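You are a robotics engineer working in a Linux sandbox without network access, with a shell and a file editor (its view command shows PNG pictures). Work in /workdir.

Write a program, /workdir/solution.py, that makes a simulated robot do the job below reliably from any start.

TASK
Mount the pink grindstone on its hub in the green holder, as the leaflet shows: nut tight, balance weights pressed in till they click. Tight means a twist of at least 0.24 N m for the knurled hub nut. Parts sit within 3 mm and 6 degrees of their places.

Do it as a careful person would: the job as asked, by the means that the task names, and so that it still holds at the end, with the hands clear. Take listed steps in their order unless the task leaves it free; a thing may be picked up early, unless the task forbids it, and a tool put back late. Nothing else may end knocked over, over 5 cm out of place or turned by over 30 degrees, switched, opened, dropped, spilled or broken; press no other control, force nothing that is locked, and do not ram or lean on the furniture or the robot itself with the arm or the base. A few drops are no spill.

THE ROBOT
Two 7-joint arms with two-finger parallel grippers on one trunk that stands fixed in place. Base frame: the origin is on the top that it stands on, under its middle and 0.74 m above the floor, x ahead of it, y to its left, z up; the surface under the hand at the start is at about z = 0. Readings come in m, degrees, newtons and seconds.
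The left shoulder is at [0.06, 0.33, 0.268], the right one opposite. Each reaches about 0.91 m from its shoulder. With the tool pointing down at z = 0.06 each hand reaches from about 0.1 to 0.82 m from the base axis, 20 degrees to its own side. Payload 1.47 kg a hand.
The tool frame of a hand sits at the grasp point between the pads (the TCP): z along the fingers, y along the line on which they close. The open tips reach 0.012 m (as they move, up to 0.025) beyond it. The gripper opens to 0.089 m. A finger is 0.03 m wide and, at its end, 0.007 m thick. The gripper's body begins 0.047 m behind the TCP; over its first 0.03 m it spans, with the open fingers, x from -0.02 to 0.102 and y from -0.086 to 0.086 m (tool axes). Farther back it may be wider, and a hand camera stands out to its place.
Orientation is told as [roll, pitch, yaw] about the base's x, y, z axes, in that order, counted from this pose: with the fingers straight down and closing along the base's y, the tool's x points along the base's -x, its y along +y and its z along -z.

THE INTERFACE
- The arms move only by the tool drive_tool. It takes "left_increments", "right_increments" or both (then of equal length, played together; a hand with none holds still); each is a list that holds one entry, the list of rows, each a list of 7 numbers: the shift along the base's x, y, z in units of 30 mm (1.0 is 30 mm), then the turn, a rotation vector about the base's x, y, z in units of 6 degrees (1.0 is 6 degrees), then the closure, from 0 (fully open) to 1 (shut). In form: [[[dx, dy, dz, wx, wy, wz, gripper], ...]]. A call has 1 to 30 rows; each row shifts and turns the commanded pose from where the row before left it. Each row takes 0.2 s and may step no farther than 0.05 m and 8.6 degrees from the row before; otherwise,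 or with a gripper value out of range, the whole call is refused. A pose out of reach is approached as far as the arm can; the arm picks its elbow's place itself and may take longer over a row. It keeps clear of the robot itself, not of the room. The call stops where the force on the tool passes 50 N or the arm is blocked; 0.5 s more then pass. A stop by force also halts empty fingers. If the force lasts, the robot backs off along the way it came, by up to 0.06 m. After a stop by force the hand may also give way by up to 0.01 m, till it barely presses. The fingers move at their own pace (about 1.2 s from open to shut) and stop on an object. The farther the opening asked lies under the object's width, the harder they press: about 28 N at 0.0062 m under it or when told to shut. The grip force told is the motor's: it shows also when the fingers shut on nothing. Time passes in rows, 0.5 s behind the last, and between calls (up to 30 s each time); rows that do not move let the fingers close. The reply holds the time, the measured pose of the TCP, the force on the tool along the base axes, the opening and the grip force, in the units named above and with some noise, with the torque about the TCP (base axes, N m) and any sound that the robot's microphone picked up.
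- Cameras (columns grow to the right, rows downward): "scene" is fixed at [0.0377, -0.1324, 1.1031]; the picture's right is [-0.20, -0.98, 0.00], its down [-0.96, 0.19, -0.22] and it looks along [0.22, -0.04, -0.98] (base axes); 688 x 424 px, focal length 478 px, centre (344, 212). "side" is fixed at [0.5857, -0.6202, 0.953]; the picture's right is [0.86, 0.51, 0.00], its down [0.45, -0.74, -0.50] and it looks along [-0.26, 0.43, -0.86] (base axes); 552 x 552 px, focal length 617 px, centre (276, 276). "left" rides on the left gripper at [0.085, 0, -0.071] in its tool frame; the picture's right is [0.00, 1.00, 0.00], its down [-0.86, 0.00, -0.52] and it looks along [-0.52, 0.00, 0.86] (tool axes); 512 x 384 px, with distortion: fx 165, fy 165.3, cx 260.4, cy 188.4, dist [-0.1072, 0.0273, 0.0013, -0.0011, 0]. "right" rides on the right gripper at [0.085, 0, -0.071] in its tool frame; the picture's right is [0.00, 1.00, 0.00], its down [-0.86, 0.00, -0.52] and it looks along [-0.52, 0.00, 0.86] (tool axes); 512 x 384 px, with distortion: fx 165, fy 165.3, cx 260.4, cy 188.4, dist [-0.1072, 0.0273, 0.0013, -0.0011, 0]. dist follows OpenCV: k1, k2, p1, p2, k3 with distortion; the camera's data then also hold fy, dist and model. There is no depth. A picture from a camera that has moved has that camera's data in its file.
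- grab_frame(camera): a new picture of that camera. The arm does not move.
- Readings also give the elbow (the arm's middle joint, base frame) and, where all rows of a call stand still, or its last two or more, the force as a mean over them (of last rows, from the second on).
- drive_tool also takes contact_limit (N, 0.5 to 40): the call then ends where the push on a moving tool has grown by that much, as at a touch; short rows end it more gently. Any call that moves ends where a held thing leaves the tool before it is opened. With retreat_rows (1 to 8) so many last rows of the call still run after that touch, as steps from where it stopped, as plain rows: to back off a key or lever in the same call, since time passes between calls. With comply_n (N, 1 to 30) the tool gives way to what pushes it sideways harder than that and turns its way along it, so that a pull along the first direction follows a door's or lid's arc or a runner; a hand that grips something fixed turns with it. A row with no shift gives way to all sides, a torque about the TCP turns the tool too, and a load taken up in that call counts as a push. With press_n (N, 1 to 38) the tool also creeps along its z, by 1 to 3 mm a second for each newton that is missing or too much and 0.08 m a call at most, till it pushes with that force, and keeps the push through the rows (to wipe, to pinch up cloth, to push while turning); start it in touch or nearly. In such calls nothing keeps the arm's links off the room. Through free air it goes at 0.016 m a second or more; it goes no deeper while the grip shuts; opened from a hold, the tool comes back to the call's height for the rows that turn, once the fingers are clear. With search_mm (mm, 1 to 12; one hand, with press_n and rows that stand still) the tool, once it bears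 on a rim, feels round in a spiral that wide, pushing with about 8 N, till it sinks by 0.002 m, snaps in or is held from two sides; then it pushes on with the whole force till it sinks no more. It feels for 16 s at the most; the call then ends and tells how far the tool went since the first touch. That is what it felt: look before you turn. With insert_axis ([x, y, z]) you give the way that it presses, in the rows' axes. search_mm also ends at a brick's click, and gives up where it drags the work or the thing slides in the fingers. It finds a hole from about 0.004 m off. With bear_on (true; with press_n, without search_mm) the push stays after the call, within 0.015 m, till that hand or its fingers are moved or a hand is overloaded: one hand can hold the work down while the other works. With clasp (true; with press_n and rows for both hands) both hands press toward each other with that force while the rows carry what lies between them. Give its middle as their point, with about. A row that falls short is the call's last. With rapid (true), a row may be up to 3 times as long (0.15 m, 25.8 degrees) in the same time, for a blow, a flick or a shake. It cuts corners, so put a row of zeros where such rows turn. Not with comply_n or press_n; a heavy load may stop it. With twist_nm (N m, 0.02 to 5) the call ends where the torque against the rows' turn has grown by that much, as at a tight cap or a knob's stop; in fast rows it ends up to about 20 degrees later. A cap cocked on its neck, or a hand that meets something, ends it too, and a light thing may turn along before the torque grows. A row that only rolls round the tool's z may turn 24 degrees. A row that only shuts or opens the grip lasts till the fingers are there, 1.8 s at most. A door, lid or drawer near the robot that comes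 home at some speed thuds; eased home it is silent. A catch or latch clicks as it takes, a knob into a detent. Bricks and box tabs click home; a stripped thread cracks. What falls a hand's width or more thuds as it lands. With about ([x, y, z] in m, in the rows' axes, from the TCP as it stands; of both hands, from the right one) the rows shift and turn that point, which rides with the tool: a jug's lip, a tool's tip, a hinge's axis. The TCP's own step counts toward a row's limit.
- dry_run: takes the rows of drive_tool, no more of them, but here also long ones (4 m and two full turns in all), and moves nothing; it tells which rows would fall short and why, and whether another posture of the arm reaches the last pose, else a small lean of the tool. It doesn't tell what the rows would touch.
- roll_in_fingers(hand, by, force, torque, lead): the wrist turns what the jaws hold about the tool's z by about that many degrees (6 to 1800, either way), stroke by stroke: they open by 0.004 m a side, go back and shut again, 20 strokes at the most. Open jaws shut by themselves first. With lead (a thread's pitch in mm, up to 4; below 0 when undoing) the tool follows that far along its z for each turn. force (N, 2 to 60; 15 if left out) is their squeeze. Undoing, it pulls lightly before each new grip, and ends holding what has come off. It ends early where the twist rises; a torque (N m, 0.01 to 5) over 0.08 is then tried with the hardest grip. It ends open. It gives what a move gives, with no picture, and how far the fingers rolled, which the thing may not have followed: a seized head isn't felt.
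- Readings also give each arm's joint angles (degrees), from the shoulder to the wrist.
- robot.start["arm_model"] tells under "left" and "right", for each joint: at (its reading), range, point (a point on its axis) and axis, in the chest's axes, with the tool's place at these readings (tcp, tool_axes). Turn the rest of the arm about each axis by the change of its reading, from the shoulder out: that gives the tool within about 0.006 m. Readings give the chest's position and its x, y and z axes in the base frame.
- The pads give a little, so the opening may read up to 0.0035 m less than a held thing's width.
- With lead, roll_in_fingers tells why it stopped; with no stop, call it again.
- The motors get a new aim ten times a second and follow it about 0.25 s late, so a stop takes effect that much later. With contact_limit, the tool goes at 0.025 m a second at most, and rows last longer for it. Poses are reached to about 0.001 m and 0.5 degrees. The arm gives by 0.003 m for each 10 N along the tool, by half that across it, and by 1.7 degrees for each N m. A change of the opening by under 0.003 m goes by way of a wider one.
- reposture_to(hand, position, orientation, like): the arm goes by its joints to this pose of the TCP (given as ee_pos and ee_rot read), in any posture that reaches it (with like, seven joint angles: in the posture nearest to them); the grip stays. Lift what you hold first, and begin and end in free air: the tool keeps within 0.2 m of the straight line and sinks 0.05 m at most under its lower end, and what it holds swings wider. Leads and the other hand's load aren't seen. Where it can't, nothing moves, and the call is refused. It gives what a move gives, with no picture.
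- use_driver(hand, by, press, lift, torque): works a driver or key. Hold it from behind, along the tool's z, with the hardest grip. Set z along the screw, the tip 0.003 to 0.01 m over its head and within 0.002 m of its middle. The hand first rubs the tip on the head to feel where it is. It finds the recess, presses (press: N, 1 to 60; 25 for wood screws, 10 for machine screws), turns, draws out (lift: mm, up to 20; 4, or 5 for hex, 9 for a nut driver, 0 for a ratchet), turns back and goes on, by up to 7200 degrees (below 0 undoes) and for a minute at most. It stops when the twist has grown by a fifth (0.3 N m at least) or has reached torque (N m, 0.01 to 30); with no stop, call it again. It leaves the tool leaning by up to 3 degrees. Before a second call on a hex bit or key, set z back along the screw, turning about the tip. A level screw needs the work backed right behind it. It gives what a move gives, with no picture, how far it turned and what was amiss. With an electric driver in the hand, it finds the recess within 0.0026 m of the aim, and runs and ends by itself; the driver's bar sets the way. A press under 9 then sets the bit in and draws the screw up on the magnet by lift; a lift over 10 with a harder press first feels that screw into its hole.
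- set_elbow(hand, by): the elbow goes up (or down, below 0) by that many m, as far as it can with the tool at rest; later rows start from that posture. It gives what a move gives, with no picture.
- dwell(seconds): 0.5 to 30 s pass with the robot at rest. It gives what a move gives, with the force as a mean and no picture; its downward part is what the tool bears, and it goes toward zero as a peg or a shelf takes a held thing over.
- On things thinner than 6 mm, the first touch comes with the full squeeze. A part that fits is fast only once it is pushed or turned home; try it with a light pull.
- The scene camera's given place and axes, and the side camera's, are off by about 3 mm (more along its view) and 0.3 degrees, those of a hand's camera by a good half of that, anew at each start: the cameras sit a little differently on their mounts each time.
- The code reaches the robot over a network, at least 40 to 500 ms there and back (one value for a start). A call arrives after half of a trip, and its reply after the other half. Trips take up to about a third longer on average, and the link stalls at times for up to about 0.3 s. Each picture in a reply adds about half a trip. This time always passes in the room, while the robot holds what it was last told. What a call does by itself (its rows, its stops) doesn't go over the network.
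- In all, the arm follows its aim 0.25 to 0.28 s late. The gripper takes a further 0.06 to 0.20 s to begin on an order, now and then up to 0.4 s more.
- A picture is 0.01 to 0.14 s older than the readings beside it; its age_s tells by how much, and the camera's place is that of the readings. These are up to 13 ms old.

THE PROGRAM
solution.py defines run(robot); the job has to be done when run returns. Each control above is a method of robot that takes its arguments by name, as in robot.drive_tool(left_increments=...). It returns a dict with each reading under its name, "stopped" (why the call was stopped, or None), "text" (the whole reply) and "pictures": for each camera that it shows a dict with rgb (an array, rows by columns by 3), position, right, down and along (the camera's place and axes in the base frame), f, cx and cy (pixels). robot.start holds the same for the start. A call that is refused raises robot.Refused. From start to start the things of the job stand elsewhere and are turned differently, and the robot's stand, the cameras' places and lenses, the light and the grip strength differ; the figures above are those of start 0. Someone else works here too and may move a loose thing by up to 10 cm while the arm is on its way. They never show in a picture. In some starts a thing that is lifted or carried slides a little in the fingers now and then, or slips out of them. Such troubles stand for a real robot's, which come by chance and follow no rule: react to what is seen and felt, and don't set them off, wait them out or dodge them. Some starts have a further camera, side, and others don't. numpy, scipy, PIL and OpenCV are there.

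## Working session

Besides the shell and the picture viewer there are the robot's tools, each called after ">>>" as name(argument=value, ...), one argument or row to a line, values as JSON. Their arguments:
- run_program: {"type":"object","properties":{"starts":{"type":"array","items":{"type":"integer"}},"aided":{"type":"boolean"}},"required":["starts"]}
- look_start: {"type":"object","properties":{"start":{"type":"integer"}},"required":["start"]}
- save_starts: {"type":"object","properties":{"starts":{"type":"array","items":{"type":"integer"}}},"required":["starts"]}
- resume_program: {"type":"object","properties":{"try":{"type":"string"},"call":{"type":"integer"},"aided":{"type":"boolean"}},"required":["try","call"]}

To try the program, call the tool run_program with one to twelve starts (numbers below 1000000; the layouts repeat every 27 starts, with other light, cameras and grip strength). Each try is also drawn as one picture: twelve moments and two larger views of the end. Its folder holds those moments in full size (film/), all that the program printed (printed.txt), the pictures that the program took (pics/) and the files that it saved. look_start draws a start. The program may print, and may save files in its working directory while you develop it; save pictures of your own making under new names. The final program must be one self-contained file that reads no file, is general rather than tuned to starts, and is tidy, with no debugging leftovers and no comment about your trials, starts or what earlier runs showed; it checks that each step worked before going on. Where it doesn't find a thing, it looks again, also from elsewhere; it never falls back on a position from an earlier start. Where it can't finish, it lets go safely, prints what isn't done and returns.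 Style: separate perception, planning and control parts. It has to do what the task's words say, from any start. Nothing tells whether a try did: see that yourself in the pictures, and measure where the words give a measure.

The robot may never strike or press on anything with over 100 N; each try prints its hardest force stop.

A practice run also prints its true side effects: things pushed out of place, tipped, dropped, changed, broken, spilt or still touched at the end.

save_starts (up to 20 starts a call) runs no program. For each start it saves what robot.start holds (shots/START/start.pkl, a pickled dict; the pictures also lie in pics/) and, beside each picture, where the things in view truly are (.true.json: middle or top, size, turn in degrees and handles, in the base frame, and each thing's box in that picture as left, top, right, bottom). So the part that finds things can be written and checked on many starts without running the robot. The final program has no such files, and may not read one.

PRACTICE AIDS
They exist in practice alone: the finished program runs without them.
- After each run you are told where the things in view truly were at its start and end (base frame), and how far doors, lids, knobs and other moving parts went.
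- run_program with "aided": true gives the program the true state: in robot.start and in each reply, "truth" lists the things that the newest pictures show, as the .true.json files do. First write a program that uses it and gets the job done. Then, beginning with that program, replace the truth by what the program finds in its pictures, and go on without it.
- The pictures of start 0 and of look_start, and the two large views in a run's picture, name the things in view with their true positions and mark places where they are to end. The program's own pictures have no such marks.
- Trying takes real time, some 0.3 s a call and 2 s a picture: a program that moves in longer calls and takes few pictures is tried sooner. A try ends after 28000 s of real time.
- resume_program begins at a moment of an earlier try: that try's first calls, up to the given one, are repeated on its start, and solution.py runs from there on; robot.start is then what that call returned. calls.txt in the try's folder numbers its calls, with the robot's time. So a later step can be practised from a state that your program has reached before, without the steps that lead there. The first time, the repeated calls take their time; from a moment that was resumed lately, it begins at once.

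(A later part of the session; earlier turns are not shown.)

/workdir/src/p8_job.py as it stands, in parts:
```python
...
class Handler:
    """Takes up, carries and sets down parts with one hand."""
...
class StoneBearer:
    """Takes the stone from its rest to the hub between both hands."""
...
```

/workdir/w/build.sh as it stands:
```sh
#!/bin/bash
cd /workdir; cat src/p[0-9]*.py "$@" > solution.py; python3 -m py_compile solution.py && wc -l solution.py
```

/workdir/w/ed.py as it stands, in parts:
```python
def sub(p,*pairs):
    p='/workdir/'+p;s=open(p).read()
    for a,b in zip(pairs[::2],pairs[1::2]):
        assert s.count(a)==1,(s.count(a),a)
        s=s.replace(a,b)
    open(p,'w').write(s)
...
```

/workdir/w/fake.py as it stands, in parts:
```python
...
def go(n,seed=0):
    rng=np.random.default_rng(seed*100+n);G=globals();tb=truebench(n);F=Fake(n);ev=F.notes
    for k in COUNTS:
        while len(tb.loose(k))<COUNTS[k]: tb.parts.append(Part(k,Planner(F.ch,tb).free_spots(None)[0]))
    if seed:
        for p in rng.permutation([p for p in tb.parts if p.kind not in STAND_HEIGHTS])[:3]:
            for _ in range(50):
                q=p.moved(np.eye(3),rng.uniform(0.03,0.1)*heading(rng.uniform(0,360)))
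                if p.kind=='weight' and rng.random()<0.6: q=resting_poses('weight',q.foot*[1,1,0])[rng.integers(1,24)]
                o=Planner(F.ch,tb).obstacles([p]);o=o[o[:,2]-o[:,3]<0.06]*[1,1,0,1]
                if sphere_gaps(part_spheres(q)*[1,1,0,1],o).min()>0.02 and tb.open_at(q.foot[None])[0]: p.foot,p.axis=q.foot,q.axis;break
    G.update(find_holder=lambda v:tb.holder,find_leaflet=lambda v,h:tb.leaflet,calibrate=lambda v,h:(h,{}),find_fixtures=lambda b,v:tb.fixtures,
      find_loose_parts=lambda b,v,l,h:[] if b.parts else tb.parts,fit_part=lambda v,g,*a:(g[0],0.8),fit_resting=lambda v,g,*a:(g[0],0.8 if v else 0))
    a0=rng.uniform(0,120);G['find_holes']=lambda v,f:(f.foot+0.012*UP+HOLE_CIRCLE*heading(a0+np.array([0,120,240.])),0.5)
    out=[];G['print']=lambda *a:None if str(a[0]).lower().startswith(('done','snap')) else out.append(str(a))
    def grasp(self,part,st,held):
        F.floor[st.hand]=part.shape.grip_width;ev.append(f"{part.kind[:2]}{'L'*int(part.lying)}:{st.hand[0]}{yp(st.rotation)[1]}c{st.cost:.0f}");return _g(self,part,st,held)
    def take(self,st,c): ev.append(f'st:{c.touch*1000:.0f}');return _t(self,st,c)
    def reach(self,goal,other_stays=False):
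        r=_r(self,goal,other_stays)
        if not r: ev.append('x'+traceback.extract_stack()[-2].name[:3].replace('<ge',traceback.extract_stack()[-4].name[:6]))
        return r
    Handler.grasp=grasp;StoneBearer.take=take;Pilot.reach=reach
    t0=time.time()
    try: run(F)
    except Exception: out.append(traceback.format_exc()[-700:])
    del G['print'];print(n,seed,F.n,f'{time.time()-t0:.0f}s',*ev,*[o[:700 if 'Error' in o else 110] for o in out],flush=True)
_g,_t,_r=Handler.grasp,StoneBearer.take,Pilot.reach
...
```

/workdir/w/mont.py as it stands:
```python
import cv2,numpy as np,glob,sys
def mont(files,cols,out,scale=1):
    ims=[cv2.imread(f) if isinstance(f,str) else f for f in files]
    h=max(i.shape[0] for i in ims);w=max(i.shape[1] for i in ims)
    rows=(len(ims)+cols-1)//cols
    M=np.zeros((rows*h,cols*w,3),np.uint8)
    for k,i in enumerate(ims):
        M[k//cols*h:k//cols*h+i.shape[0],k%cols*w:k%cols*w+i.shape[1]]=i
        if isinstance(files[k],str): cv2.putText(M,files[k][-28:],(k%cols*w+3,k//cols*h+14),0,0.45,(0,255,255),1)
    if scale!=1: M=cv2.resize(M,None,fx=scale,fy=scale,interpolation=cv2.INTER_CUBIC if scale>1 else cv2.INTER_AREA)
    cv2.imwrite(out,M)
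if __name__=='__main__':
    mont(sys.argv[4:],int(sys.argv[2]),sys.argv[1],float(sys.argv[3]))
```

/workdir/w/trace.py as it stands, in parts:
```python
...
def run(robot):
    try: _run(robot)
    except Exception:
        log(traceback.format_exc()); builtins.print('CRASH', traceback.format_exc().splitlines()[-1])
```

```bash
cd /workdir && cat src/p5_planning.py src/p4_find.py
```

```text
# ======================================================================================
# Planning: grips, postures and ways that keep clear of everything else
# ======================================================================================

YAWS = np.arange(0.0, 360.0, 15.0)
CARRY_HEIGHT = STUD_TOP + 0.022
JAW_ROOM = 0.014
LIFT_OFF = 0.008
CRADLE_PITCH = 33.0
FIXTURE_SIZES = {"crate": (0.103, 0.15, 0.103, 0.014), "block": (0.0625, 0.017, 0.011, 0.003),
                 "board": (0.08, 0.03, 0.006, 0.003)}


def part_spheres(part):
    """Points all over a part."""
    points = []
    for radius, bottom, top in part.shape.sections:
        for circle in spaced(0, radius, 0.012)[1:]:
            around = heading(spaced(0, 360, np.degrees((0.004 if circle == radius else 0.012) / circle))[1:])
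            points += [around * circle + height * UP
                       for height in (spaced(bottom, top, 0.016) if circle == radius else [top])]
    return spheres(np.vstack(points) @ part.frame.T + part.foot, 0.0)


def stand_spheres(part):
    """The rest or the peg that a part lies on."""
    around = 0.026 * heading(YAWS) if part.kind == "stone" else 0.008 * heading(YAWS[::3])
    return spheres(part.foot + np.vstack([around - 0.008 * UP, 0.3 * around]), 0.008)


def slab_spheres(place, half_x, half_y, top, radius):
    step = max(0.008, 2 * radius)
    return spheres(place.to_base(lattice(spaced(-half_x, half_x, step), spaced(-half_y, half_y, step),
                                         spaced(0, top, 0.05)[1:])), radius)


@dataclass
class Bench:
    """All that is known of the bench."""
    holder: Place
    leaflet: Place
    posts: list
    parts: list = field(default_factory=list)
    fixtures: dict = field(default_factory=dict)
    stands: list = field(default_factory=list)

    def loose(self, kind=None):
        return [part for part in self.parts if not part.mounted and kind in (None, part.kind)]

    def stack(self, kind=None):
        return [part for part in self.parts if part.mounted and kind in (None, part.kind)]

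    def unmounted(self, kind):
        return COUNTS[kind] - len(self.stack(kind))

    def note(self, found):
        """Takes in newly seen loose parts; one too many of a kind replaces the nearest that was not seen."""
        self.parts = [part for part in self.parts if part.mounted or not any(
            new.kind == part.kind and level_gap(new.middle, part.middle) < 0.012 for new in found)]
        unseen = self.loose()
        self.parts += found
        for kind in COUNTS:
            news = [new.middle for new in found if new.kind == kind]
            while len(self.loose(kind)) > self.unmounted(kind):
                self.parts.remove(min((part for part in self.loose(kind) if part in unseen),
                                      key=lambda part: level_gap(np.array(news), part.middle).min()))
        for part in found:
            if abs(part.foot[2] - STAND_HEIGHTS.get(part.kind, np.inf)) < 0.002:
                self.stands.append(stand_spheres(part))

    def bounds(self):
        corners = self.holder.to_base(lattice(BENCH_DEPTH, BENCH_WIDTH, [0.0]))
        return corners.min(axis=0), corners.max(axis=0)

    def open_at(self, points):
        """Where neither the leaflet nor the robot takes up the bench."""
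        local = self.leaflet.to_local(points)
        free = self.covers(points, 0.02) & ((local[..., 0] < 0) | (np.abs(local[..., 1]) > LEAFLET_WIDTH / 2 + 0.01))
        for post in self.posts:
            free &= level_gap(points, post) > 0.068
        return free

    def levels(self, kind, points):
        """The heights at which a loose part may rest, each with where that is."""
        aside = level_gap(points, self.holder.origin)
        yield 0.0, np.abs(self.holder.to_local(points)[..., :2]).max(axis=-1) > PLATE_HALF
        if kind in STAND_HEIGHTS:
            yield STAND_HEIGHTS[kind], aside > PLATE_HALF
        if self.stack("stone"):
            yield UPPER_BLOTTER_SEAT, (aside > SHAPES["flange"].radius + 0.004) & (aside < SHAPES["stone"].radius)

    def covers(self, points, margin):
        local = self.holder.to_local(points)
        return ((local[..., 0] > BENCH_DEPTH[0] + margin) & (local[..., 0] < BENCH_DEPTH[1] - margin)
                & (local[..., 1] > BENCH_WIDTH[0] + margin) & (local[..., 1] < BENCH_WIDTH[1] - margin))

    def wall_room(self, points):
        """Distance from the walls behind and to the right, and from the things on the next bench."""
        local = self.holder.to_local(points)
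        return np.min([BENCH_DEPTH[1] - local[..., 0], local[..., 1] - BENCH_WIDTH[0],
                       BENCH_WIDTH[1] + 0.3 - local[..., 1]], axis=0)

    def obstacles(self, without=()):
        sheet = lattice(spaced(-LEAFLET_WIDTH / 2, LEAFLET_WIDTH / 2, 0.02), spaced(0, LEAFLET_LENGTH, 0.02))
        rows = [MAST, spheres(self.leaflet.to_base(leaflet_points(*sheet.T)), 0.014),
                slab_spheres(self.holder, PLATE_HALF, PLATE_HALF, PLATE_TOP, 0.0),
                slab_spheres(self.holder, COLLAR_HALF, COLLAR_HALF, COLLAR_TOP, 0.0),
                spheres(self.holder.to_base(lattice([-0.044, 0.044], [-0.044, 0.044], [PLATE_TOP])), 0.007)]
        rows += [slab_spheres(place, *FIXTURE_SIZES[name]) for name, place in self.fixtures.items()]
        return np.vstack(rows + self.stands + [part_spheres(part) for part in self.parts if part not in without])


@dataclass
class Stance:
    """A pose of a hand in free air, with the arm's posture there."""
    hand: str
    position: np.ndarray
    rotation: np.ndarray
    joints: np.ndarray
    cost: float = 0.0


@dataclass
class Cradle:
    """How both hands hold the stone, which is too wide for one: the open fingers slope in towards it.

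    `touch` is the height of the fingertips' corners over the stone's underside. Below zero the stone
    lies on the fingers; above zero, for where there is no room beneath, they clasp its side.
    """
    opening: float
    touch: float
    bearings: dict
    swing: float = 0.0

    @property
    def half_angle(self):
        return np.degrees(np.arcsin(self.opening / SHAPES["stone"].grip_width))

    @property
    def underlap(self):
        return max(-self.touch, 0) * np.tan(np.radians(CRADLE_PITCH))

    @property
    def free_gap(self):
        return self.underlap + 0.005

    def pose(self, hand, foot, gap, swung=0.0):
        """A hand's pose at `gap` from a stone, after the share `swung` of the swing."""
        bearing = self.bearings[hand] + swung * self.swing
        rotation = tool_rotation(CRADLE_PITCH, bearing)
        reach = SHAPES["stone"].radius * np.cos(np.radians(self.half_angle)) - self.underlap + gap
        corner = [FINGER_HALF, 0.0, tip_depth(self.opening)]
        return foot + reach * heading(bearing) + self.touch * UP - rotation @ corner, rotation


def carried(foot):
    """The point over a place at the height at which parts are carried."""
    return foot * [1, 1, 0] + CARRY_HEIGHT * UP


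def backing(rotations, rise):
    """The way back along the fingers that raises the hand by so much."""
    return rotations[..., 2] * rise / np.minimum(rotations[..., 2:, 2], -0.4)


def pitch_of(held):
    """The tool's pitch at which a held part is upright."""
    return np.degrees(np.arctan2(held.axis[0], -held.axis[2]))


def held_part(kind, pitch, across, height):
    """A part in the tool's axes: its axis meets the fingers' ends at `across`, at `height` over its foot."""
    axis = tool_rotation(pitch, 0.0).T @ UP
    return Part(kind, np.array([across, 0.0, tip_depth(SHAPES[kind].grip_width)]) - height * axis, axis)


def grips(part):
    """Ways to hold a part such that it can be mounted from there, the best first, each with a cost."""
    if part.kind == "weight":
        # Near the fingers' side, and leaning away from it: the nut stands right beside the hole.
        for lean, side in itertools.product((45, 35) if part.lying else (0, 15, 28, 40), (1, -1)):
            across = FINGER_HALF - 0.005 / np.cos(np.radians(lean))
            sink = (FINGER_HALF + across) * np.sin(np.radians(lean))
            height = 0.0125 if part.lying else max(0.0105, 0.002 + sink)
            yield held_part("weight", side * lean, side * across, height), 0 if part.lying else (lean / 22) ** 2
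        return
    lowest = {"hub": 0.029, "flange": 0.0025, "nut": 0.005, "blotter": -min(0.004, part.foot[2] - 0.0003)}[part.kind]
    for pitch in (0, 15, -15, 30, -30, 45, -45):
        across = -0.009 * np.clip(pitch / 30, -1, 1)
        height = lowest + (FINGER_HALF - abs(across)) * np.sin(np.radians(abs(pitch)))
        yield held_part(part.kind, pitch, across, height), (pitch / 25) ** 2


def pick_rotations(part, held):
    """Tool axes with which a part that lies as it does comes to be held in the given way."""
    if not part.lying:
        return tool_rotation(pitch_of(held), YAWS)
    along = azimuth(part.axis)
    return part.frame @ tool_rotation(pitch_of(held), np.array([along, along + 180]))


def crowding(clearance, least=0.002):
    """The cost of passing close to something."""
    return np.where(clearance < least, np.inf, 3 * np.exp(-np.maximum(clearance - least, 0) / 0.005))


class Planner:
    def __init__(self, chains, bench):
        self.chains, self.bench = chains, bench
        self.columns = np.vstack([chain.column for chain in chains.values()])

    def obstacles(self, without=()):
        return np.vstack([self.bench.obstacles(without), self.columns])

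    def arm_spheres(self, hand, joints):
        """Spheres that hold an arm and its hand in all the given postures."""
        chain = self.chains[hand]
        tcp, tool, _, _ = chain.forward(joints)
        rows = [spheres(tcp + tool @ centre, radius) for centre, radius in (
            ([0, 0, -0.01], 0.06), ([0, 0, -0.08], 0.085), ([0, 0, -0.15], 0.06), (CAMERA_IN_TOOL, 0.045))]
        return np.vstack(rows + [chain.links(joints).reshape(-1, 4)])

    def clearance(self, hand, positions, rotations, joints, boxes, obstacles, held=None):
        """For each pose, the least distance of arm, hand and held part from the obstacles."""
        centres, halves = boxes.mean(axis=1), (boxes[:, 1] - boxes[:, 0]) / 2
        chain = self.chains[hand]
        apart = np.vstack([obstacles[level_gap(obstacles[:, :3], chain.shoulder) > 0.001],
                           spheres(self.chains[other(hand)].shoulder + np.outer([0.05, 0.2], UP), 0.14)])
        least = []
        for position, rotation, links in zip(positions, rotations, chain.links(joints)):
            local = (obstacles[:, :3] - position) @ rotation
            near = np.linalg.norm(local - [0, 0, -0.09], axis=1) - obstacles[:, 3] < 0.23
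            local, radii = local[near], obstacles[near, 3]
            beyond = np.abs(local[:, None] - centres) - halves
            gaps = [np.linalg.norm(np.maximum(beyond, 0), axis=2).min(axis=1) - radii,
                    sphere_gaps(links, apart), self.bench.wall_room(links[:, :3]) - links[:, 3],
                    self.bench.wall_room(centres @ rotation.T + position) - 0.05]
            floors = position[2] + centres @ rotation[2] - halves @ np.abs(rotation[2])
            gaps.append(np.where(floors > 0, floors + 0.05 * (boxes[:, 0, 2] > -0.035), floors))
            if held is not None:
                along = (local - held.foot) @ held.axis
                aside = np.linalg.norm(np.cross(local - held.foot, held.axis), axis=1)
                gaps += [np.hypot(np.maximum(aside - radius, 0), along - np.clip(along, bottom, top)) - radii
                         for radius, bottom, top in held.shape.sections]
            least.append(np.concatenate(gaps).min())
        return np.array(least)

    def postures(self, hand, positions, rotations):
        """For each pose the easiest posture, and its strain."""
        chain = self.chains[hand]
        seeds = chain.seed(positions, rotations)
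        seeds = np.vstack([seeds, seeds * [1, 1, 1, 1, 1, 1, -1]])
        joints, strain = chain.solve(np.tile(positions, (2, 1)), np.tile(rotations, (2, 1, 1)), seeds)
        best = np.arange(len(positions)) + len(positions) * strain.reshape(2, -1).argmin(axis=0)
        return joints[best], strain[best]

    def stances(self, hand, positions, rotations, ways, boxes, obstacles, held=None, least=0.002):
        """The stances at `ways` from the poses from which the hand can go straight to them."""
        low, strain = self.postures(hand, positions, rotations)
        reached = np.isfinite(strain)
        if not reached.any():
            return []
        positions, rotations, ways, low, strain = (
            values[reached] for values in (positions, rotations, ways + 0 * positions, low, strain))
        high, high_strain = self.chains[hand].solve(positions + ways, rotations, low)
        room = np.min([self.clearance(hand, positions + share * ways, rotations, low + share * (high - low),
                                      boxes, obstacles, held if share > 0.1 else None)
                       for share in ((0.0, 0.12, 0.25, 0.42, 0.6, 1.0) if ways.any() else (0.0,))], axis=0)
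        costs = np.maximum(strain, high_strain) + crowding(room, least) + (np.abs(high - low).max(axis=1) / 50) ** 4
        return [Stance(hand, *entry) for entry in zip(positions + ways, rotations, high, costs) if entry[-1] < 8]

    def placings(self, hand, held, seats):
        """Stances above the seats (foot and tool yaw) from which a held part can be set down upright."""
        feet, yaws = (np.array(column) for column in zip(*seats))
        rotations = tool_rotation(pitch_of(held), yaws)
        width, obstacles = held.shape.grip_width, self.obstacles()
        if feet[0, 2] > PLATE_TOP:
            obstacles = self.obstacles(self.bench.stack())
            obstacles = obstacles[level_gap(obstacles[:, :3], self.bench.holder.origin) > 0.045]
        return self.stances(hand, feet - rotations @ held.foot, rotations, carried(feet) - feet,
                            hand_boxes(width, width + JAW_ROOM), obstacles)

    def pickings(self, hand, part, held):
        rotations, width = pick_rotations(part, held), part.shape.grip_width
        beneath = self.bench.stack() if level_gap(part.foot, self.bench.holder.origin) < 0.03 else []
        return self.stances(hand, part.foot - rotations @ held.foot, rotations,
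                            backing(rotations, max(CARRY_HEIGHT - part.foot[2], 0.05)),
                            hand_boxes(width, width + JAW_ROOM), self.obstacles([part] + beneath), held)

    def picking(self, part, seats=None, spoilt=(), ways=None):
        """The best stance above a part and the grip to take from it, or None.

        `seats` gives for a grip where the part must be able to go; `spoilt` are stances that failed.
        """
        best = None
        for held, grip_cost in ways or grips(part):
            for hand in HANDS:
                if best is not None and best[0].cost <= grip_cost + 0.1:
                    return best
                stances = [replace(stance, cost=stance.cost + 4 * sum(alike(stance, bad) for bad in spoilt))
                           for stance in self.pickings(hand, part, held)]
                onward = [0.0]
                if stances and seats:
                    onward = [stance.cost for stance in self.placings(hand, held, seats(held))]
                if stances and onward:
                    stance = cheapest(stances)
                    stance.cost += grip_cost + min(onward)
                    if best is None or stance.cost < best[0].cost:
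                        best = stance, held
        return best

    def swing(self, stance, centre, angle, opening):
        """The easier of the two turns by an angle about the vertical through a centre, or None."""
        boxes, obstacles = hand_boxes(opening, opening + JAW_ROOM), self.obstacles(self.bench.stack())
        obstacles, costs = obstacles[level_gap(obstacles[:, :3], centre) > 0.045], {}
        for whole in (angle, -angle):
            joints, costs[whole] = stance.joints[None], 0.0
            for rotation in turn(np.outer(np.linspace(0, whole, 8), UP))[:, None]:
                pose = centre + rotation @ (stance.position - centre), rotation @ stance.rotation
                joints, strain = self.chains[stance.hand].solve(*pose, joints)
                room = self.clearance(stance.hand, *pose, joints, boxes, obstacles)
                costs[whole] = max(costs[whole], (strain + crowding(room))[0])
        best = min(costs, key=costs.get)
        return best if costs[best] < 6 else None

    def free_spots(self, part):
        """Places on the bench with room all round, from where a part is easy to take again."""
        spots = self.bench.holder.to_base(lattice(spaced(-0.16, 0.08, 0.02), spaced(-0.3, 0.3, 0.02), [0.0]))
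        obstacles = self.obstacles([part])
        room = sphere_gaps(spheres(spots, 0.0), obstacles[obstacles[:, 2] < 0.25] * [1, 1, 0, 1])
        way = level_gap(spots, self.bench.holder.origin)
        merit = np.minimum(room, 0.09) - 0.1 * way - (way < 0.15)
        return spots[np.argsort(-merit)[:3]]

    def outlooks(self, hand, eyes, pitches, opening, yaws=YAWS):
        """Stances that put the hand's camera at one of the given places, the first ones for choice."""
        found = []
        for rank, eye in enumerate(eyes):
            rotations = np.vstack([tool_rotation(pitch, yaws) for pitch in pitches])
            stances = self.stances(hand, eye - rotations @ CAMERA_IN_TOOL, rotations, np.zeros(3),
                                   hand_boxes(opening, opening), self.obstacles(), least=0.012)
            found += [replace(stance, cost=stance.cost + 0.5 * rank) for stance in stances]
            if found and cheapest(found).cost < 0.5 * (rank + 1):
                break
        return found

    def rests(self, hand):
        """Stances high up and near the shoulder."""
        bearings = np.arange(-120.0, 121.0, 20.0)
        positions = self.chains[hand].shoulder + 0.27 * heading(bearings) + 0.04 * UP
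        return self.stances(hand, positions, tool_rotation(0.0, bearings + 180), np.zeros(3),
                            hand_boxes(0.0, FULL_OPENING), self.obstacles(), least=0.03)

    def routes(self, start, goal, opening, held, others):
        """Lists of stances by which an arm gets to a goal with room to spare, the shortest first."""
        hand, chain = goal.hand, self.chains[goal.hand]
        obstacles, boxes = np.vstack([self.obstacles(), others]), hand_boxes(opening, opening)
        nodes, checked = [start, goal], {}

        def clear(first, second):
            if (first, second) not in checked:
                joints = sweep([nodes[first].joints, nodes[second].joints])
                positions, rotations, _, _ = chain.forward(joints)
                room = self.clearance(hand, positions, rotations, joints, boxes, obstacles, held)
                checked[first, second] = room.min() >= min(0.015, room[0] - 0.003 if first == 0 else 1,
                                                           room[-1] - 0.003 if second == 1 else 1)
            return checked[first, second]

        if clear(0, 1):
            yield [goal]
        for end, rise in itertools.product((start, goal), (0.05, 0.12, 0.2)):
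            joints, strain = chain.solve(end.position[None] + rise * UP, end.rotation[None], end.joints[None])
            if np.isfinite(strain[0]):
                nodes.append(Stance(hand, end.position + rise * UP, end.rotation, joints[0]))
        nodes += self.rests(hand)[::2]
        lengths = [[60 + np.abs(a.joints - b.joints) @ [1, 1, 1, 1, 0.5, 0.5, 0.3] for b in nodes] for a in nodes]
        ways = [(0, *vias, 1) for count in (1, 2, 3) for vias in itertools.permutations(range(2, len(nodes)), count)]
        for way in sorted(ways, key=lambda way: sum(lengths[a][b] for a, b in zip(way, way[1:]))):
            if all(clear(a, b) for a, b in zip(way, way[1:])):
                yield [nodes[index] for index in way[1:]]

    def cradle_costs(self, cradle, foot, obstacles):
        """The cost of holding the stone at a place, for each pair of the cradle's bearings."""
        boxes, top = hand_boxes(cradle.opening, cradle.opening), carried(foot)
        costs, links = [], []
        for hand in HANDS:
            joints, strain = self.postures(hand, *cradle.pose(hand, top, cradle.free_gap))
            room = np.inf
            for share, gap in ((1.0, cradle.free_gap), (0.4, cradle.free_gap), (0.0, cradle.free_gap), (0.0, 0.0)):
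                positions, rotations = cradle.pose(hand, foot + share * (top - foot), gap)
                joints, more = self.chains[hand].solve(positions, rotations, joints)
                strain = np.maximum(strain, more)
                room = np.minimum(room, self.clearance(hand, positions, rotations, joints, boxes, obstacles))
            costs.append(strain + crowding(room))
            links.append(self.chains[hand].links(joints))
        between = np.array([[sphere_gaps(left, right).min() for right in links[1]] for left in links[0]])
        return costs[0][:, None] + costs[1] + crowding(between / 4)

    def cradling(self, stone, spoilt=()):
        """The best way to take the stone to the holder between both hands, or None."""
        bearings = np.arange(0.0, 181.0, 5.0)
        seat = self.bench.holder.origin + (STONE_SEAT - 0.006) * UP
        best, best_cost = None, 16.0
        for (touch, extra), opening in itertools.product(((-0.005, 0.0), (0.007, 3.5)), (0.085, 0.068, 0.052)):
            if best_cost < extra + 1.5:
                break
            cradle = Cradle(opening, touch, {"left": bearings, "right": bearings + 180})
            stance_angle = cradle.half_angle - np.abs(bearings[:, None] - bearings) / 2
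            taking = (self.cradle_costs(cradle, stone.foot, self.obstacles([stone])) + extra
                      + np.where(stance_angle > 10, (np.maximum(32 - stance_angle, 0) / 12) ** 2, np.inf)
                      + np.abs(bearings[:, None] - bearings) / 20)
            for bad in spoilt:
                taking[np.abs(bearings - bad.bearings["left"]) < 12] += 4
            setting = self.cradle_costs(cradle, seat, self.obstacles(self.bench.stack() + [stone]))
            setting = np.pad(setting, len(bearings), constant_values=np.inf)
            for steps in range(-14, 15):
                window = slice(len(bearings) + steps, 2 * len(bearings) + steps)
                costs = taking + setting[window, window] + abs(steps) / 7
                if costs.min() < best_cost:
                    left, right = bearings[list(np.unravel_index(costs.argmin(), costs.shape))]
                    best = Cradle(opening, touch, {"left": left, "right": right + 180}, 5.0 * steps)
                    best_cost = costs.min()
        return best

    def stance_at(self, hand, position, rotation):
        return Stance(hand, position, rotation, self.postures(hand, position[None], rotation[None])[0][0])


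def sphere_gaps(first, second):
    """For each of the first spheres, the gap to the nearest of the second."""
    return (cdist(first[:, :3], second[:, :3]) - second[:, 3]).min(axis=1) - first[:, 3]


def sweep(postures):
    """Postures along straight ways of the joints from one to the next."""
    return np.vstack([np.linspace(a, b, 3 + int(np.abs((b - a) * [1, 1, 1, 1, 0.6, 0.6, 0.3]).max() / 4))
                      for a, b in zip(postures, postures[1:])])


def cheapest(stances):
    return min(stances, key=lambda stance: stance.cost)


def by_cost(stances, joints):
    """The stances in order of cost, with the way there from the given postures of the arms."""
    return sorted(stances, key=lambda stance: stance.cost + np.abs(stance.joints - joints[stance.hand]).max() / 300)


def alike(first, second):
    return first.hand == second.hand and np.trace(first.rotation.T @ second.rotation) > 2.8


LEVEL = np.eye(3)[:2]
LEAST_SUPPORT = {"stone": 0.45, "blotter": 0.5, "flange": 0.42, "hub": 0.33, "nut": 0.4, "weight": 0.45}


def best_views(views, point):
    """The hand cameras' views that show a point best."""
    shown = [view for view in views
             if view.camera in HANDS and view.sees(point[None])[0] and unit(view.origin - point)[2] > 0.45]
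    return sorted(shown, key=lambda view: view.pixel_size(point) / unit(view.origin - point)[2])[:3]


def resting_poses(kind, point):
    """The ways in which a part may rest at a point."""
    poses = [Part(kind, point)]
    if kind == "weight":
        shape = SHAPES[kind]
        poses += [Part(kind, point + shape.radius * UP - 0.55 * shape.height * axis, axis)
                  for axis in heading(np.arange(0.0, 360.0, 15.0))]
    return poses


def fit_resting(views, poses, reach):
    """The pose, near the given ones and on their level, that the pictures show; and how clearly."""
    views = best_views(views, poses[0].middle)
    return fit_part(views, poses, LEVEL, reach, [UP]) if views else (poses[0], 0.0)


def find_parts(chart, kind, height, allowed):
    """The parts of a kind that rest at a height, each after a measure of how sure that is."""
    score = chart.match(kind, lift=height)
    if kind == "weight":
        score = np.maximum(score, chart.match("lying weight", lift=height))
    found = []
    for point, value in chart.peaks(np.where(allowed, score, -1), 0.2, COUNTS[kind] + 3):
        part, support = fit_resting(chart.views, resting_poses(kind, point + height * UP), 0.009)
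        if support > LEAST_SUPPORT[kind]:
            found.append((support + 0.3 * value, part))
    return found


def find_fixtures(bench, views):
    chart = Chart(views, *bench.bounds(), 0.003)
    allowed, any_yaw = bench.covers(chart.points, 0.06), np.arange(0.0, 180.0, 6.0)
    yaws = {"crate": bench.holder.yaw + np.array([0, 90]), "block": any_yaw, "board": any_yaw}
    found = {name: chart.best_place(name, yaws[name], allowed) for name in yaws}
    return {name: place for name, (place, score) in found.items() if score > 0.3}


def find_loose_parts(bench, views, low, high):
    """The parts that the views show within a rectangle, as many as are still to be mounted."""
    chart = Chart(views, low, high, 0.002)
    allowed, parts = bench.open_at(chart.points), []
    for kind in COUNTS:
        wanted = len(parts) + bench.unmounted(kind)
        found = [entry for height, level in bench.levels(kind, chart.points) if wanted > len(parts)
                 for entry in find_parts(chart, kind, height, allowed & level)]
        for _, part in sorted(found, key=lambda entry: -entry[0]):
            if len(parts) < wanted and all(level_gap(part.middle, known.middle) > 0.011 for known in parts):
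                parts.append(part)
                allowed &= level_gap(chart.points, part.middle) > min(part.shape.radius + 0.004, 0.045)
    return parts


def fit_held(views, part, rotation):
    """The pose of a part between the fingers of a tool with these axes; it slides mainly along them."""
    across, closing, along = rotation.T
    tilts = [turn(angle * closing) for angle in (0, -6, 6, -12, 12, -20, 20)]
    guesses = [part.moved(tilt, part.middle - tilt @ part.middle) for tilt in tilts]
    return fit_part(views, guesses, [along, 0.15 * closing, 0.3 * across], 0.008, [closing])


def fit_stacked(views, kind, origin, heights):
    """The pose of a part that is on or near the holder's axis, with its foot at one of the heights."""
    guesses = [Part(kind, origin + height * UP) for height in heights]
    return fit_part(views, guesses, np.eye(3), 0.008, LEVEL)


def find_holes(views, flange):
    """The middles of the flange's three holes, and how clearly they show."""
    angles, around = np.arange(0.0, 120.0, 0.5), heading(np.arange(0.0, 360.0, 20.0))
    middles = flange.foot + flange.shape.height * UP + HOLE_CIRCLE * heading(angles[:, None] + [0, 120, 240])
    points = middles[:, :, None] + np.vstack([0.003 * around, 0.0038 * around])
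    directions = np.broadcast_to(np.cross(UP, np.tile(around, (2, 1))), points.shape).reshape(-1, 3)
    points, total, count = points.reshape(-1, 3), 0.0, 1.0
    for view in views:
        seen = in_sight(view, points, "flange").reshape(len(angles), -1)
        total += (seen * edge_support(view, *edge_pixels(view, points, directions)).reshape(seen.shape)).sum(axis=1)
        count += seen.sum(axis=1)
    support = ndimage.gaussian_filter1d(total / count, 3, mode="wrap")
    return middles[support.argmax()], support.max() - np.median(support)
```

```bash
cd /workdir && cat w/off.py w/dbg.py w/trace.py w/ed.py
```

```text
import glob,pickle,json,sys,time
exec(''.join(open(f).read() for f in sorted(glob.glob('/workdir/src/p[0-9]*.py'))))
from mont import mont
np.set_printoptions(precision=3,suppress=True,linewidth=200)
LAY=pickle.load(open('/workdir/w/layouts.pkl','rb'))
KIND={'wheel hub':'hub','blue card blotter':'blotter','pink grindstone':'stone','outer flange':'flange','knurled hub nut':'nut','brass balance weight':'weight'}
def rpy(e): return Rotation.from_euler('xyz',e,degrees=True).as_matrix()@TOOL_DOWN
def mkview(c,p,S,ch,bc=None):
    links=np.vstack([MAST]+[ch[h].column for h in HANDS]+[ch[h].links(np.array(S[h+'_joint angles']))[0] for h in HANDS])
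    v=View(c,p,links,[(np.array(S[h+'_ee_pos']),rpy(S[h+'_ee_rot']),hand_boxes(S[h+'_gripper_width'],S[h+'_gripper_width'])) for h in HANDS],bc); v.rgb=p['rgb']; return v
def startviews(s):
    S=pickle.load(open(f'/workdir/shots/{s}/start.pkl','rb')); ch={h:Chain(S,h) for h in HANDS}
    return S,[mkview(c,p,S,ch) for c,p in S['pictures'].items()]
def truepart(t):
    k=KIND[t['name']];c=np.array(t['centre'])
    if t['tilt']>45:
        ax=heading(float(t['yaw'])-90);return Part(k,c-ax*SHAPES[k].height/2,ax)
    return Part(k,np.array([c[0],c[1],t['foot_top_z'][0]]))
def truebench(s):
    l=LAY[s];lf=[t for t in l['T'] if t['name']=='leaflet'][0]
    b=Bench(Place(np.array([*l['H'],0]),l['yaw']),Place(np.array([*lf['centre'][:2],0])-heading(lf['yaw']+90.)*0.0965,lf['yaw']+90),[np.zeros(3),np.array([.06,.33,0]),np.array([.06,-.33,0])])
    b.fixtures['crate']=Place(b.holder.to_base([0.338,-0.41,0]),l['yaw']+3)
    for t in l['T']:
        if t['name'] in KIND: b.parts.append(truepart(t))
        n=t['name'].split()[-1]
        if n in('block','board'): b.fixtures[n]=Place(np.array([*t['centre'][:2],0]),t['yaw'])
        if n=='rest': b.stands.append(spheres(np.array([*t['centre'][:2],0.025])+0.026*heading(YAWS),0.01))
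    return b
def yp(R): return round(float(wrap(azimuth(R[:,1])-90))),round(float(np.degrees(np.arctan2(R[2,0],-R[2,2]))))
def loadviews(d,err=True):
    V=[]
    try: E=pickle.load(open(d+'/calib.pkl','rb'))
    except FileNotFoundError: E=None
    for f in sorted(glob.glob(d+'/v[0-9]*.pkl')):
        r=pickle.load(open(f,'rb'));p=r['picture'];p['rgb']=cv2.imdecode(np.frombuffer(p['png'],np.uint8),1)
        v=View(r['camera'],p,r['links'],r['hands'],r['colour']);v.rgb=p['rgb'];v.truth=r['truth'];v.tag=r['tag'];v.id=int(f[-7:-4]);v.rec=r
        if err and E and v.camera in E['errors']: v.remount(E['errors'][v.camera])
        V.append(v)
    return V,E
import os
RUNS=[d for d in sorted(glob.glob('/workdir/runs/01[23]_*')) if os.path.exists(d+'/calib.pkl')]
def trueparts(V):
    P=[]
    for v in V:
        for t in v.truth or []:
            if t['name'] in KIND and all(level_gap(p.middle,np.array(t['centre']))>0.005 or p.kind!=KIND[t['name']] for p in P): P.append(truepart(t))
    return P
def crop(v,c,half=0.04,size=200,parts=(),pts=None):
    px=v.project(c[None])[0];r=half/v.pixel_size(c);k=size/(2*r)
    M=np.array([[k,0,size/2-k*px[0]],[0,k,size/2-k*px[1]]])
    im=cv2.warpAffine(np.clip(v.rgb[...,::-1]*(130/v.bench_colour.mean()),0,255).astype(np.uint8),M,(size,size),flags=cv2.INTER_CUBIC)
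    L=[outline(v,p)[0]@p.frame.T+p.foot for p in parts]+([] if pts is None else [pts])
    for P,col in zip(L,((0,255,0),(0,0,255),(255,255,0))*5):
        for q in v.project(P)@M[:,:2].T+M[:,2]:
            if 0<=q[0]<size-1 and 0<=q[1]<size-1: im[int(q[1]+.5),int(q[0]+.5)]=col
    return im
def label(im,t):
    for i,l in enumerate(t.split('\n')): cv2.putText(im,l,(2,11+12*i),0,0.38,(0,255,255),1)
    return im

# ---- development wrapper ----
import pickle, time, traceback, builtins
np.set_printoptions(precision=4, suppress=True, linewidth=220)
DBG = {'n': 0, 'calls': 0, 'truth': {}, 'tag': '', 'cpu': time.process_time()}
def log(*a):
    with open('log.txt', 'a') as f: builtins.print(*a, file=f)
def print(*a):
    log('##', *a); builtins.print(*a)
_call, _view = Rig.call, Rig.view
def _where():
    return '/'.join(f.name for f in traceback.extract_stack() if f.name not in ('run', '<module>', '_dview', '_where', 'look', '<listcomp>', '<lambda>', '_w', 'main', '_dcall') and 'solution' in f.filename)
def _dcall(self, control, **a):
    cpu = time.process_time() - DBG['cpu']
    if cpu > 3: log('   cpu %.1f' % cpu)
    try:
        r = _call(self, control, **a)
    except self.robot.Refused as e:
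        log('   REFUSED', control, a if control != 'drive_tool' else '', str(e)[:300]); raise
    finally: DBG['cpu'] = time.process_time()
    DBG['calls'] += 1
    if control == 'grab_frame':
        DBG['truth'] = r.get('truth')
        return r
    hs = [h for h in HANDS if h + '_increments' in a or a.get('hand') == h]
    if hs: DBG['hs'] = hs
    for h in DBG.get('hs', []):
        log(f"   {r['time_s']:6.1f} {control[:5]} {h[0]}", ' '.join(f'{k}={v}' for k, v in a.items() if not k.endswith('ments') and k not in ('hand', 'position', 'orientation', 'like', 'about', 'insert_axis', 'seconds')),
              (np.array(r[h + '_ee_pos']) * 1000).round(1), r[h + '_ee_rot'], 'F', r[h + '_contact_force'], 'Mz', r[h + '_moment'][2], 'w', r[h + '_gripper_width'], r[h + '_gripper_force'],
              ('dq%.0f' % np.abs(np.array(a['like']) - r[h + '_joint angles']).max()) if 'like' in a else '', 'STOP ' + r['stopped'][:60] if r['stopped'] else '')
    for l in r['text'].split('\n'):
        if l and not l.startswith(('left_', 'right_', 'chest', 'time_s', 'stopped')) and 'joints allow' not in l: log('      >', l[:250])
    return r
def _dview(self, camera, picture):
    v = _view(self, camera, picture)
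    truth = DBG['truth'] if DBG['calls'] else self.robot.start.get('truth')
    v.id = DBG['n']; DBG['n'] += 1; v.truth = truth
    p = {k: x for k, x in picture.items() if k != 'rgb'}; p['png'] = cv2.imencode('.png', picture['rgb'])[1].tobytes()
    p['position'] = v.given_origin; p.update(zip(CAMERA_AXES, v.given_axes))
    tag = DBG['tag'] or _where()
    pickle.dump(dict(camera=camera, picture=p, links=v.links, hands=v.hands, colour=v.bench_colour, error=self.mount_errors.get(camera), truth=truth, tag=tag, time=self.state['time_s']), open(f'v{v.id:03d}.pkl', 'wb'))
    log(f'   view {v.id} {camera} {tag}')
    return v
Rig.call, Rig.view = _dcall, _dview
KIND = {'wheel hub': 'hub', 'blue card blotter': 'blotter', 'pink grindstone': 'stone', 'outer flange': 'flange', 'knurled hub nut': 'nut', 'brass balance weight': 'weight'}
def truepart(t):
    k = KIND[t['name']]; c = np.array(t['centre'])
    if t['tilt'] > 45:
        ax = heading(float(t['yaw']) - 90); return Part(k, c - ax * SHAPES[k].height / 2, ax)
    return Part(k, np.array([c[0], c[1], t['foot_top_z'][0]]))

def _tr(kind, near):
    T = [t for t in DBG['truth'] or [] if KIND.get(t['name']) == kind]
    if not T: return ''
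    t = min(T, key=lambda t: np.linalg.norm(t['centre'] - near))
    return f"ERR {((near - t['centre']) * 1000).round(1)} tilt {t['tilt']} yaw {t['yaw']}"
def _ps(p): return f"{p.kind} {(p.foot * 1000).round(1)} ax {np.degrees(p.axis[:2]).round(1)}"
def _wrapfit(name):
    f = globals()[name]
    def _w(*a, **k):
        r = f(*a, **k)
        who = traceback.extract_stack()[-2].name
        if who not in ('find_parts', 'fit_resting', 'fit_held', 'fit_stacked') and not (who in ('strayed', '<listcomp>') and r[1] > 0.8 * LEAST_SUPPORT[r[0].kind]):
            log('   FIT', who, _ps(r[0]), 's%.2f' % r[1], _tr(r[0].kind, r[0].middle))
        return r
    globals()[name] = _w
for _n in ('fit_resting', 'fit_held', 'fit_stacked', 'fit_part'): _wrapfit(_n)
def _show(x):
    if isinstance(x, Part): return _ps(x)
    if isinstance(x, Stance): return f"{x.hand} {(x.position * 1000).round()} yaw {wrap(azimuth(x.rotation[:, 1]) - 90):.0f} pitch {np.degrees(np.arctan2(x.rotation[2, 0], -x.rotation[2, 2])):.0f} c{x.cost:.1f}"
    if isinstance(x, (list, tuple)): return '[' + '; '.join(map(_show, x)) + ']'
    if isinstance(x, View): return 'v%d' % x.id
    if isinstance(x, (float, np.floating)): return '%.4f' % x
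    return str(x) if isinstance(x, (str, int, bool, np.bool_, np.ndarray, Cradle, type(None))) else '.'
def _wrapm(cls, name, before=True):
    f = getattr(cls, name) if cls else globals()[name]
    def _w(*a, **k):
        if before: log('>>', name, _show(a[1:]))
        r = f(*a, **k)
        if r is not None: log('<<', name, _show(r))
        return r
    setattr(cls, name, _w) if cls else globals().__setitem__(name, _w)
for _c, _ns in ((Handler, 'grasp set_aside release'), (Scout, 'search_near search_bench'), (Bench, 'note'), (StoneBearer, 'take'), (Job, 'inspect')):
    for _n in _ns.split(): _wrapm(_c, _n)
for _c, _ns in ((Handler, 'rise'), (None, 'find_holes')):
    for _n in _ns.split(): _wrapm(_c, _n, False)
_cal = calibrate
def calibrate(views, holder):
    r = _cal(views, holder); log('CALIB', r)
    pickle.dump(dict(holder=(r[0].origin, r[0].yaw), errors=r[1]), open('calib.pkl', 'wb'))
    return r
_cg = Handler.check_grip
def _w(self, hand):
    h = self.pilot.held[hand]; _cg(self, hand); g = self.pilot.held[hand]
    log('   HELD', h.kind, 'moved', ((g.middle - h.middle) * 1000).round(1), 'pitch %.1f -> %.1f' % (pitch_of(h), pitch_of(g)), 'before:', _tr(h.kind, h.moved(self.rig.rotation(hand), self.rig.position(hand)).middle))
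Handler.check_grip = _w
def print(*a):
    log('##', *a)
    if not str(a[0]).lower().startswith('done'): builtins.print(*a)
_run = run
def run(robot):
    try: _run(robot)
    except Exception:
        log(traceback.format_exc()); builtins.print('CRASH', traceback.format_exc().splitlines()[-1])
def sub(p,*pairs):
    p='/workdir/'+p;s=open(p).read()
    for a,b in zip(pairs[::2],pairs[1::2]):
        assert s.count(a)==1,(s.count(a),a)
        s=s.replace(a,b)
    open(p,'w').write(s)
def between(p,a,b,new):
    p='/workdir/'+p;s=open(p).read();i=s.index(a);j=s.index(b,i) if b else len(s)
    open(p,'w').write(s[:i]+new+s[j:])
```

```bash
cd /workdir/w && python3 - <<'E'
from ed import *
sub('w/fake.py',"o[:700 if 'Error' in o else 110]","o[:700 if 'File' in o else 110]","    Handler.grasp=grasp;","    StoneBearer.squeeze=lambda s:True\n    Handler.grasp=grasp;")
E
OMP_NUM_THREADS=1 python3 fake.py 0 10 0
```

```text
10 0 25 2s Traceback (most recent call last):
  File "/workdir/w/fake.py", line 66, in go
    try: run(F)
         ~~~^^^
  File "<string>", line 1979, in run
  File "<string>", line 1527, in survey
  File "<string>", line 709, in calibrate
off.Trouble: the holder's edges do not fit the pictures

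0 0 25 2s Traceback (most recent call last):
  File "/workdir/w/fake.py", line 66, in go
    try: run(F)
         ~~~^^^
  File "<string>", line 1979, in run
  File "<string>", line 1527, in survey
  File "<string>", line 709, in calibrate
off.Trouble: the holder's edges do not fit the pictures
```

```bash
cd /workdir/w && python3 - <<'E'
from ed import *
sub('w/fake.py',"G=globals();","G=run.__globals__;")
E
time OMP_NUM_THREADS=1 python3 fake.py 0
```

```text
0 0 292 11s hu:l0c0 bl:l0c2 we:r-28c4 st:-5 bl:r0c2 fl:l0c0 nu:r0c0 we:l0c0 we:l15c1 we:r-28c2
1 0 291 12s hu:l-15c1 bl:r0c2 we:l0c1 st:-5 bl:r15c2 fl:r-15c0 nu:l15c0 we:r0c0 we:l0c0 we:l0c1
2 0 270 10s hu:l0c0 bl:r0c2 st:-5 bl:r0c2 fl:r15c0 nu:l0c0 we:l0c0 we:l0c0 we:l0c0
3 0 268 11s hu:l-15c1 bl:r0c2 st:7 bl:l0c2 fl:l0c0 nu:l15c0 we:l0c0 we:r0c0 we:l0c0
4 0 270 10s hu:l-15c0 bl:r0c2 st:-5 bl:l0c2 fl:r0c0 nu:r0c0 we:r0c0 we:r-15c1 we:l-15c2
5 0 267 9s hu:l0c0 bl:r0c2 st:-5 bl:r0c2 fl:l-15c0 nu:l0c0 we:l0c0 we:l0c0 we:l0c0
6 0 271 9s hu:l0c0 bl:r0c2 st:-5 bl:r0c2 fl:r0c0 nu:l15c0 we:l0c0 we:r0c0 we:l15c1
7 0 290 11s hu:l0c0 bl:r0c2 we:r0c0 st:-5 bl:l0c2 fl:r0c0 nu:l15c0 we:l0c0 we:l0c0 we:l0c0
8 0 272 10s hu:l0c0 bl:r0c2 st:-5 bl:r0c2 fl:r0c0 nu:l15c0 we:l0c0 we:r0c0 we:l0c0
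9 0 290 12s hu:l0c0 bl:r0c2 we:l0c0 st:-5 xmake_w bl:r0c2 fl:l0c0 nu:r0c0 we:l0c0 we:l0c0 we:l0c0
10 0 268 11s hu:r15c0 bl:r0c2 st:-5 bl:r0c2 fl:r0c0 nu:l0c0 we:l0c0 we:l0c0 we:l15c2
11 0 269 11s xmake_w hu:r0c0 xmake_w bl:l0c2 st:-5 xmake_w bl:r0c2 fl:l0c1 nu:r0c0 we:l0c0 we:r0c0 we:r0c0
12 0 267 13s hu:r-30c2 bl:l0c2 st:7 bl:l0c2 fl:l0c0 nu:l15c0 we:r0c0 we:l0c0 we:l0c0
13 0 293 11s hu:l-15c0 bl:r0c2 we:l0c0 st:-5 IK:persist/mount_stone/put_on/feel IK:persist/mount_stone/let_go/move_both bl:l0c2 fl:r0c0 nu:l0c0 we:l0c0 we:r0c0 we:l28c3
16 0 75 4s hu:r15c0 bl:r0c2 ("Stopped: no hand has room to take the weight at [ 0.364 -0.119  0.006] to its place. Not done: put on the st
15 0 309 11s hu:l0c0 bl:r0c2 nu:l15c1 we:l0c1 st:-5 bl:r0c2 fl:l0c0 nu:l15c0 we:l0c0 we:l0c0 we:l0c0
18 0 270 10s hu:r0c0 bl:l0c2 st:-5 bl:l0c2 fl:r-30c2 nu:l0c0 we:r0c0 we:r0c0 we:l15c1
17 0 290 15s hu:l0c0 xmake_w bl:r0c2 xmake_w we:r-15c1 st:-5 xmake_w bl:r0c2 xmake_w fl:l-15c0 nu:l0c2 we:l0c0 we:r0c0 we:l0c2
19 0 152 10s hu:l0c0 xmake_w bl:r0c2 fl:l15c1 st:7 IK:mount_stone/put_on/bear/carry xmake_w xmake_w bl:r15c2 ("Stopped: no hand has room to take the flange at [ 0.159 -0.081  0.002] to its place. Not done: put on the ou
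21 0 270 12s hu:l0c0 bl:r0c2 st:-5 bl:l0c2 fl:r-15c0 nu:r0c0 we:l0c0 we:l0c1 we:l-28c2
20 0 295 26s hu:l15c1 xmake_w xmake_w bl:r0c2 xmake_w xmake_w xmake_w xmake_w we:r0c0 xmake_w xmake_w st:-5 xmake_w xmake_w xmake_w xmake_w bl:r-15c2 xfet xfet fl:l-30c3 nu:l15c2 xmake_w xmake_w we:r0c0 xmake_w xmake_w we:r0c0 we:r0c0
22 0 270 12s hu:r15c0 bl:l0c2 st:-5 bl:r0c2 fl:l0c0 nu:l0c1 we:l0c0 we:l0c0 we:l-15c1
23 0 270 11s hu:l0c0 xmake_w bl:r0c2 st:-5 xmake_w bl:r0c2 fl:l0c0 nu:r0c0 we:r0c0 we:l0c0 we:l15c1
24 0 268 11s hu:l0c0 bl:r0c2 st:-5 IK:persist/mount_stone/put_on/feel IK:persist/mount_stone/let_go/move_both bl:r0c2 fl:r-15c1 nu:l0c0 we:r0c0 we:r0c0 we:r-15c1
26 0 266 13s hu:l-15c1 xmake_w bl:r0c2 xmake_w st:-5 xmake_w bl:r0c2 fl:r-15c1 nu:r0c0 weL:r55c1 we:r0c0 we:l0c0
real	2m26.964s
user	4m45.658s
sys	0m0.391s
```

```bash
cd /workdir && w/build.sh w/dbg.py w/trace.py
```

```text
2091 solution.py
```

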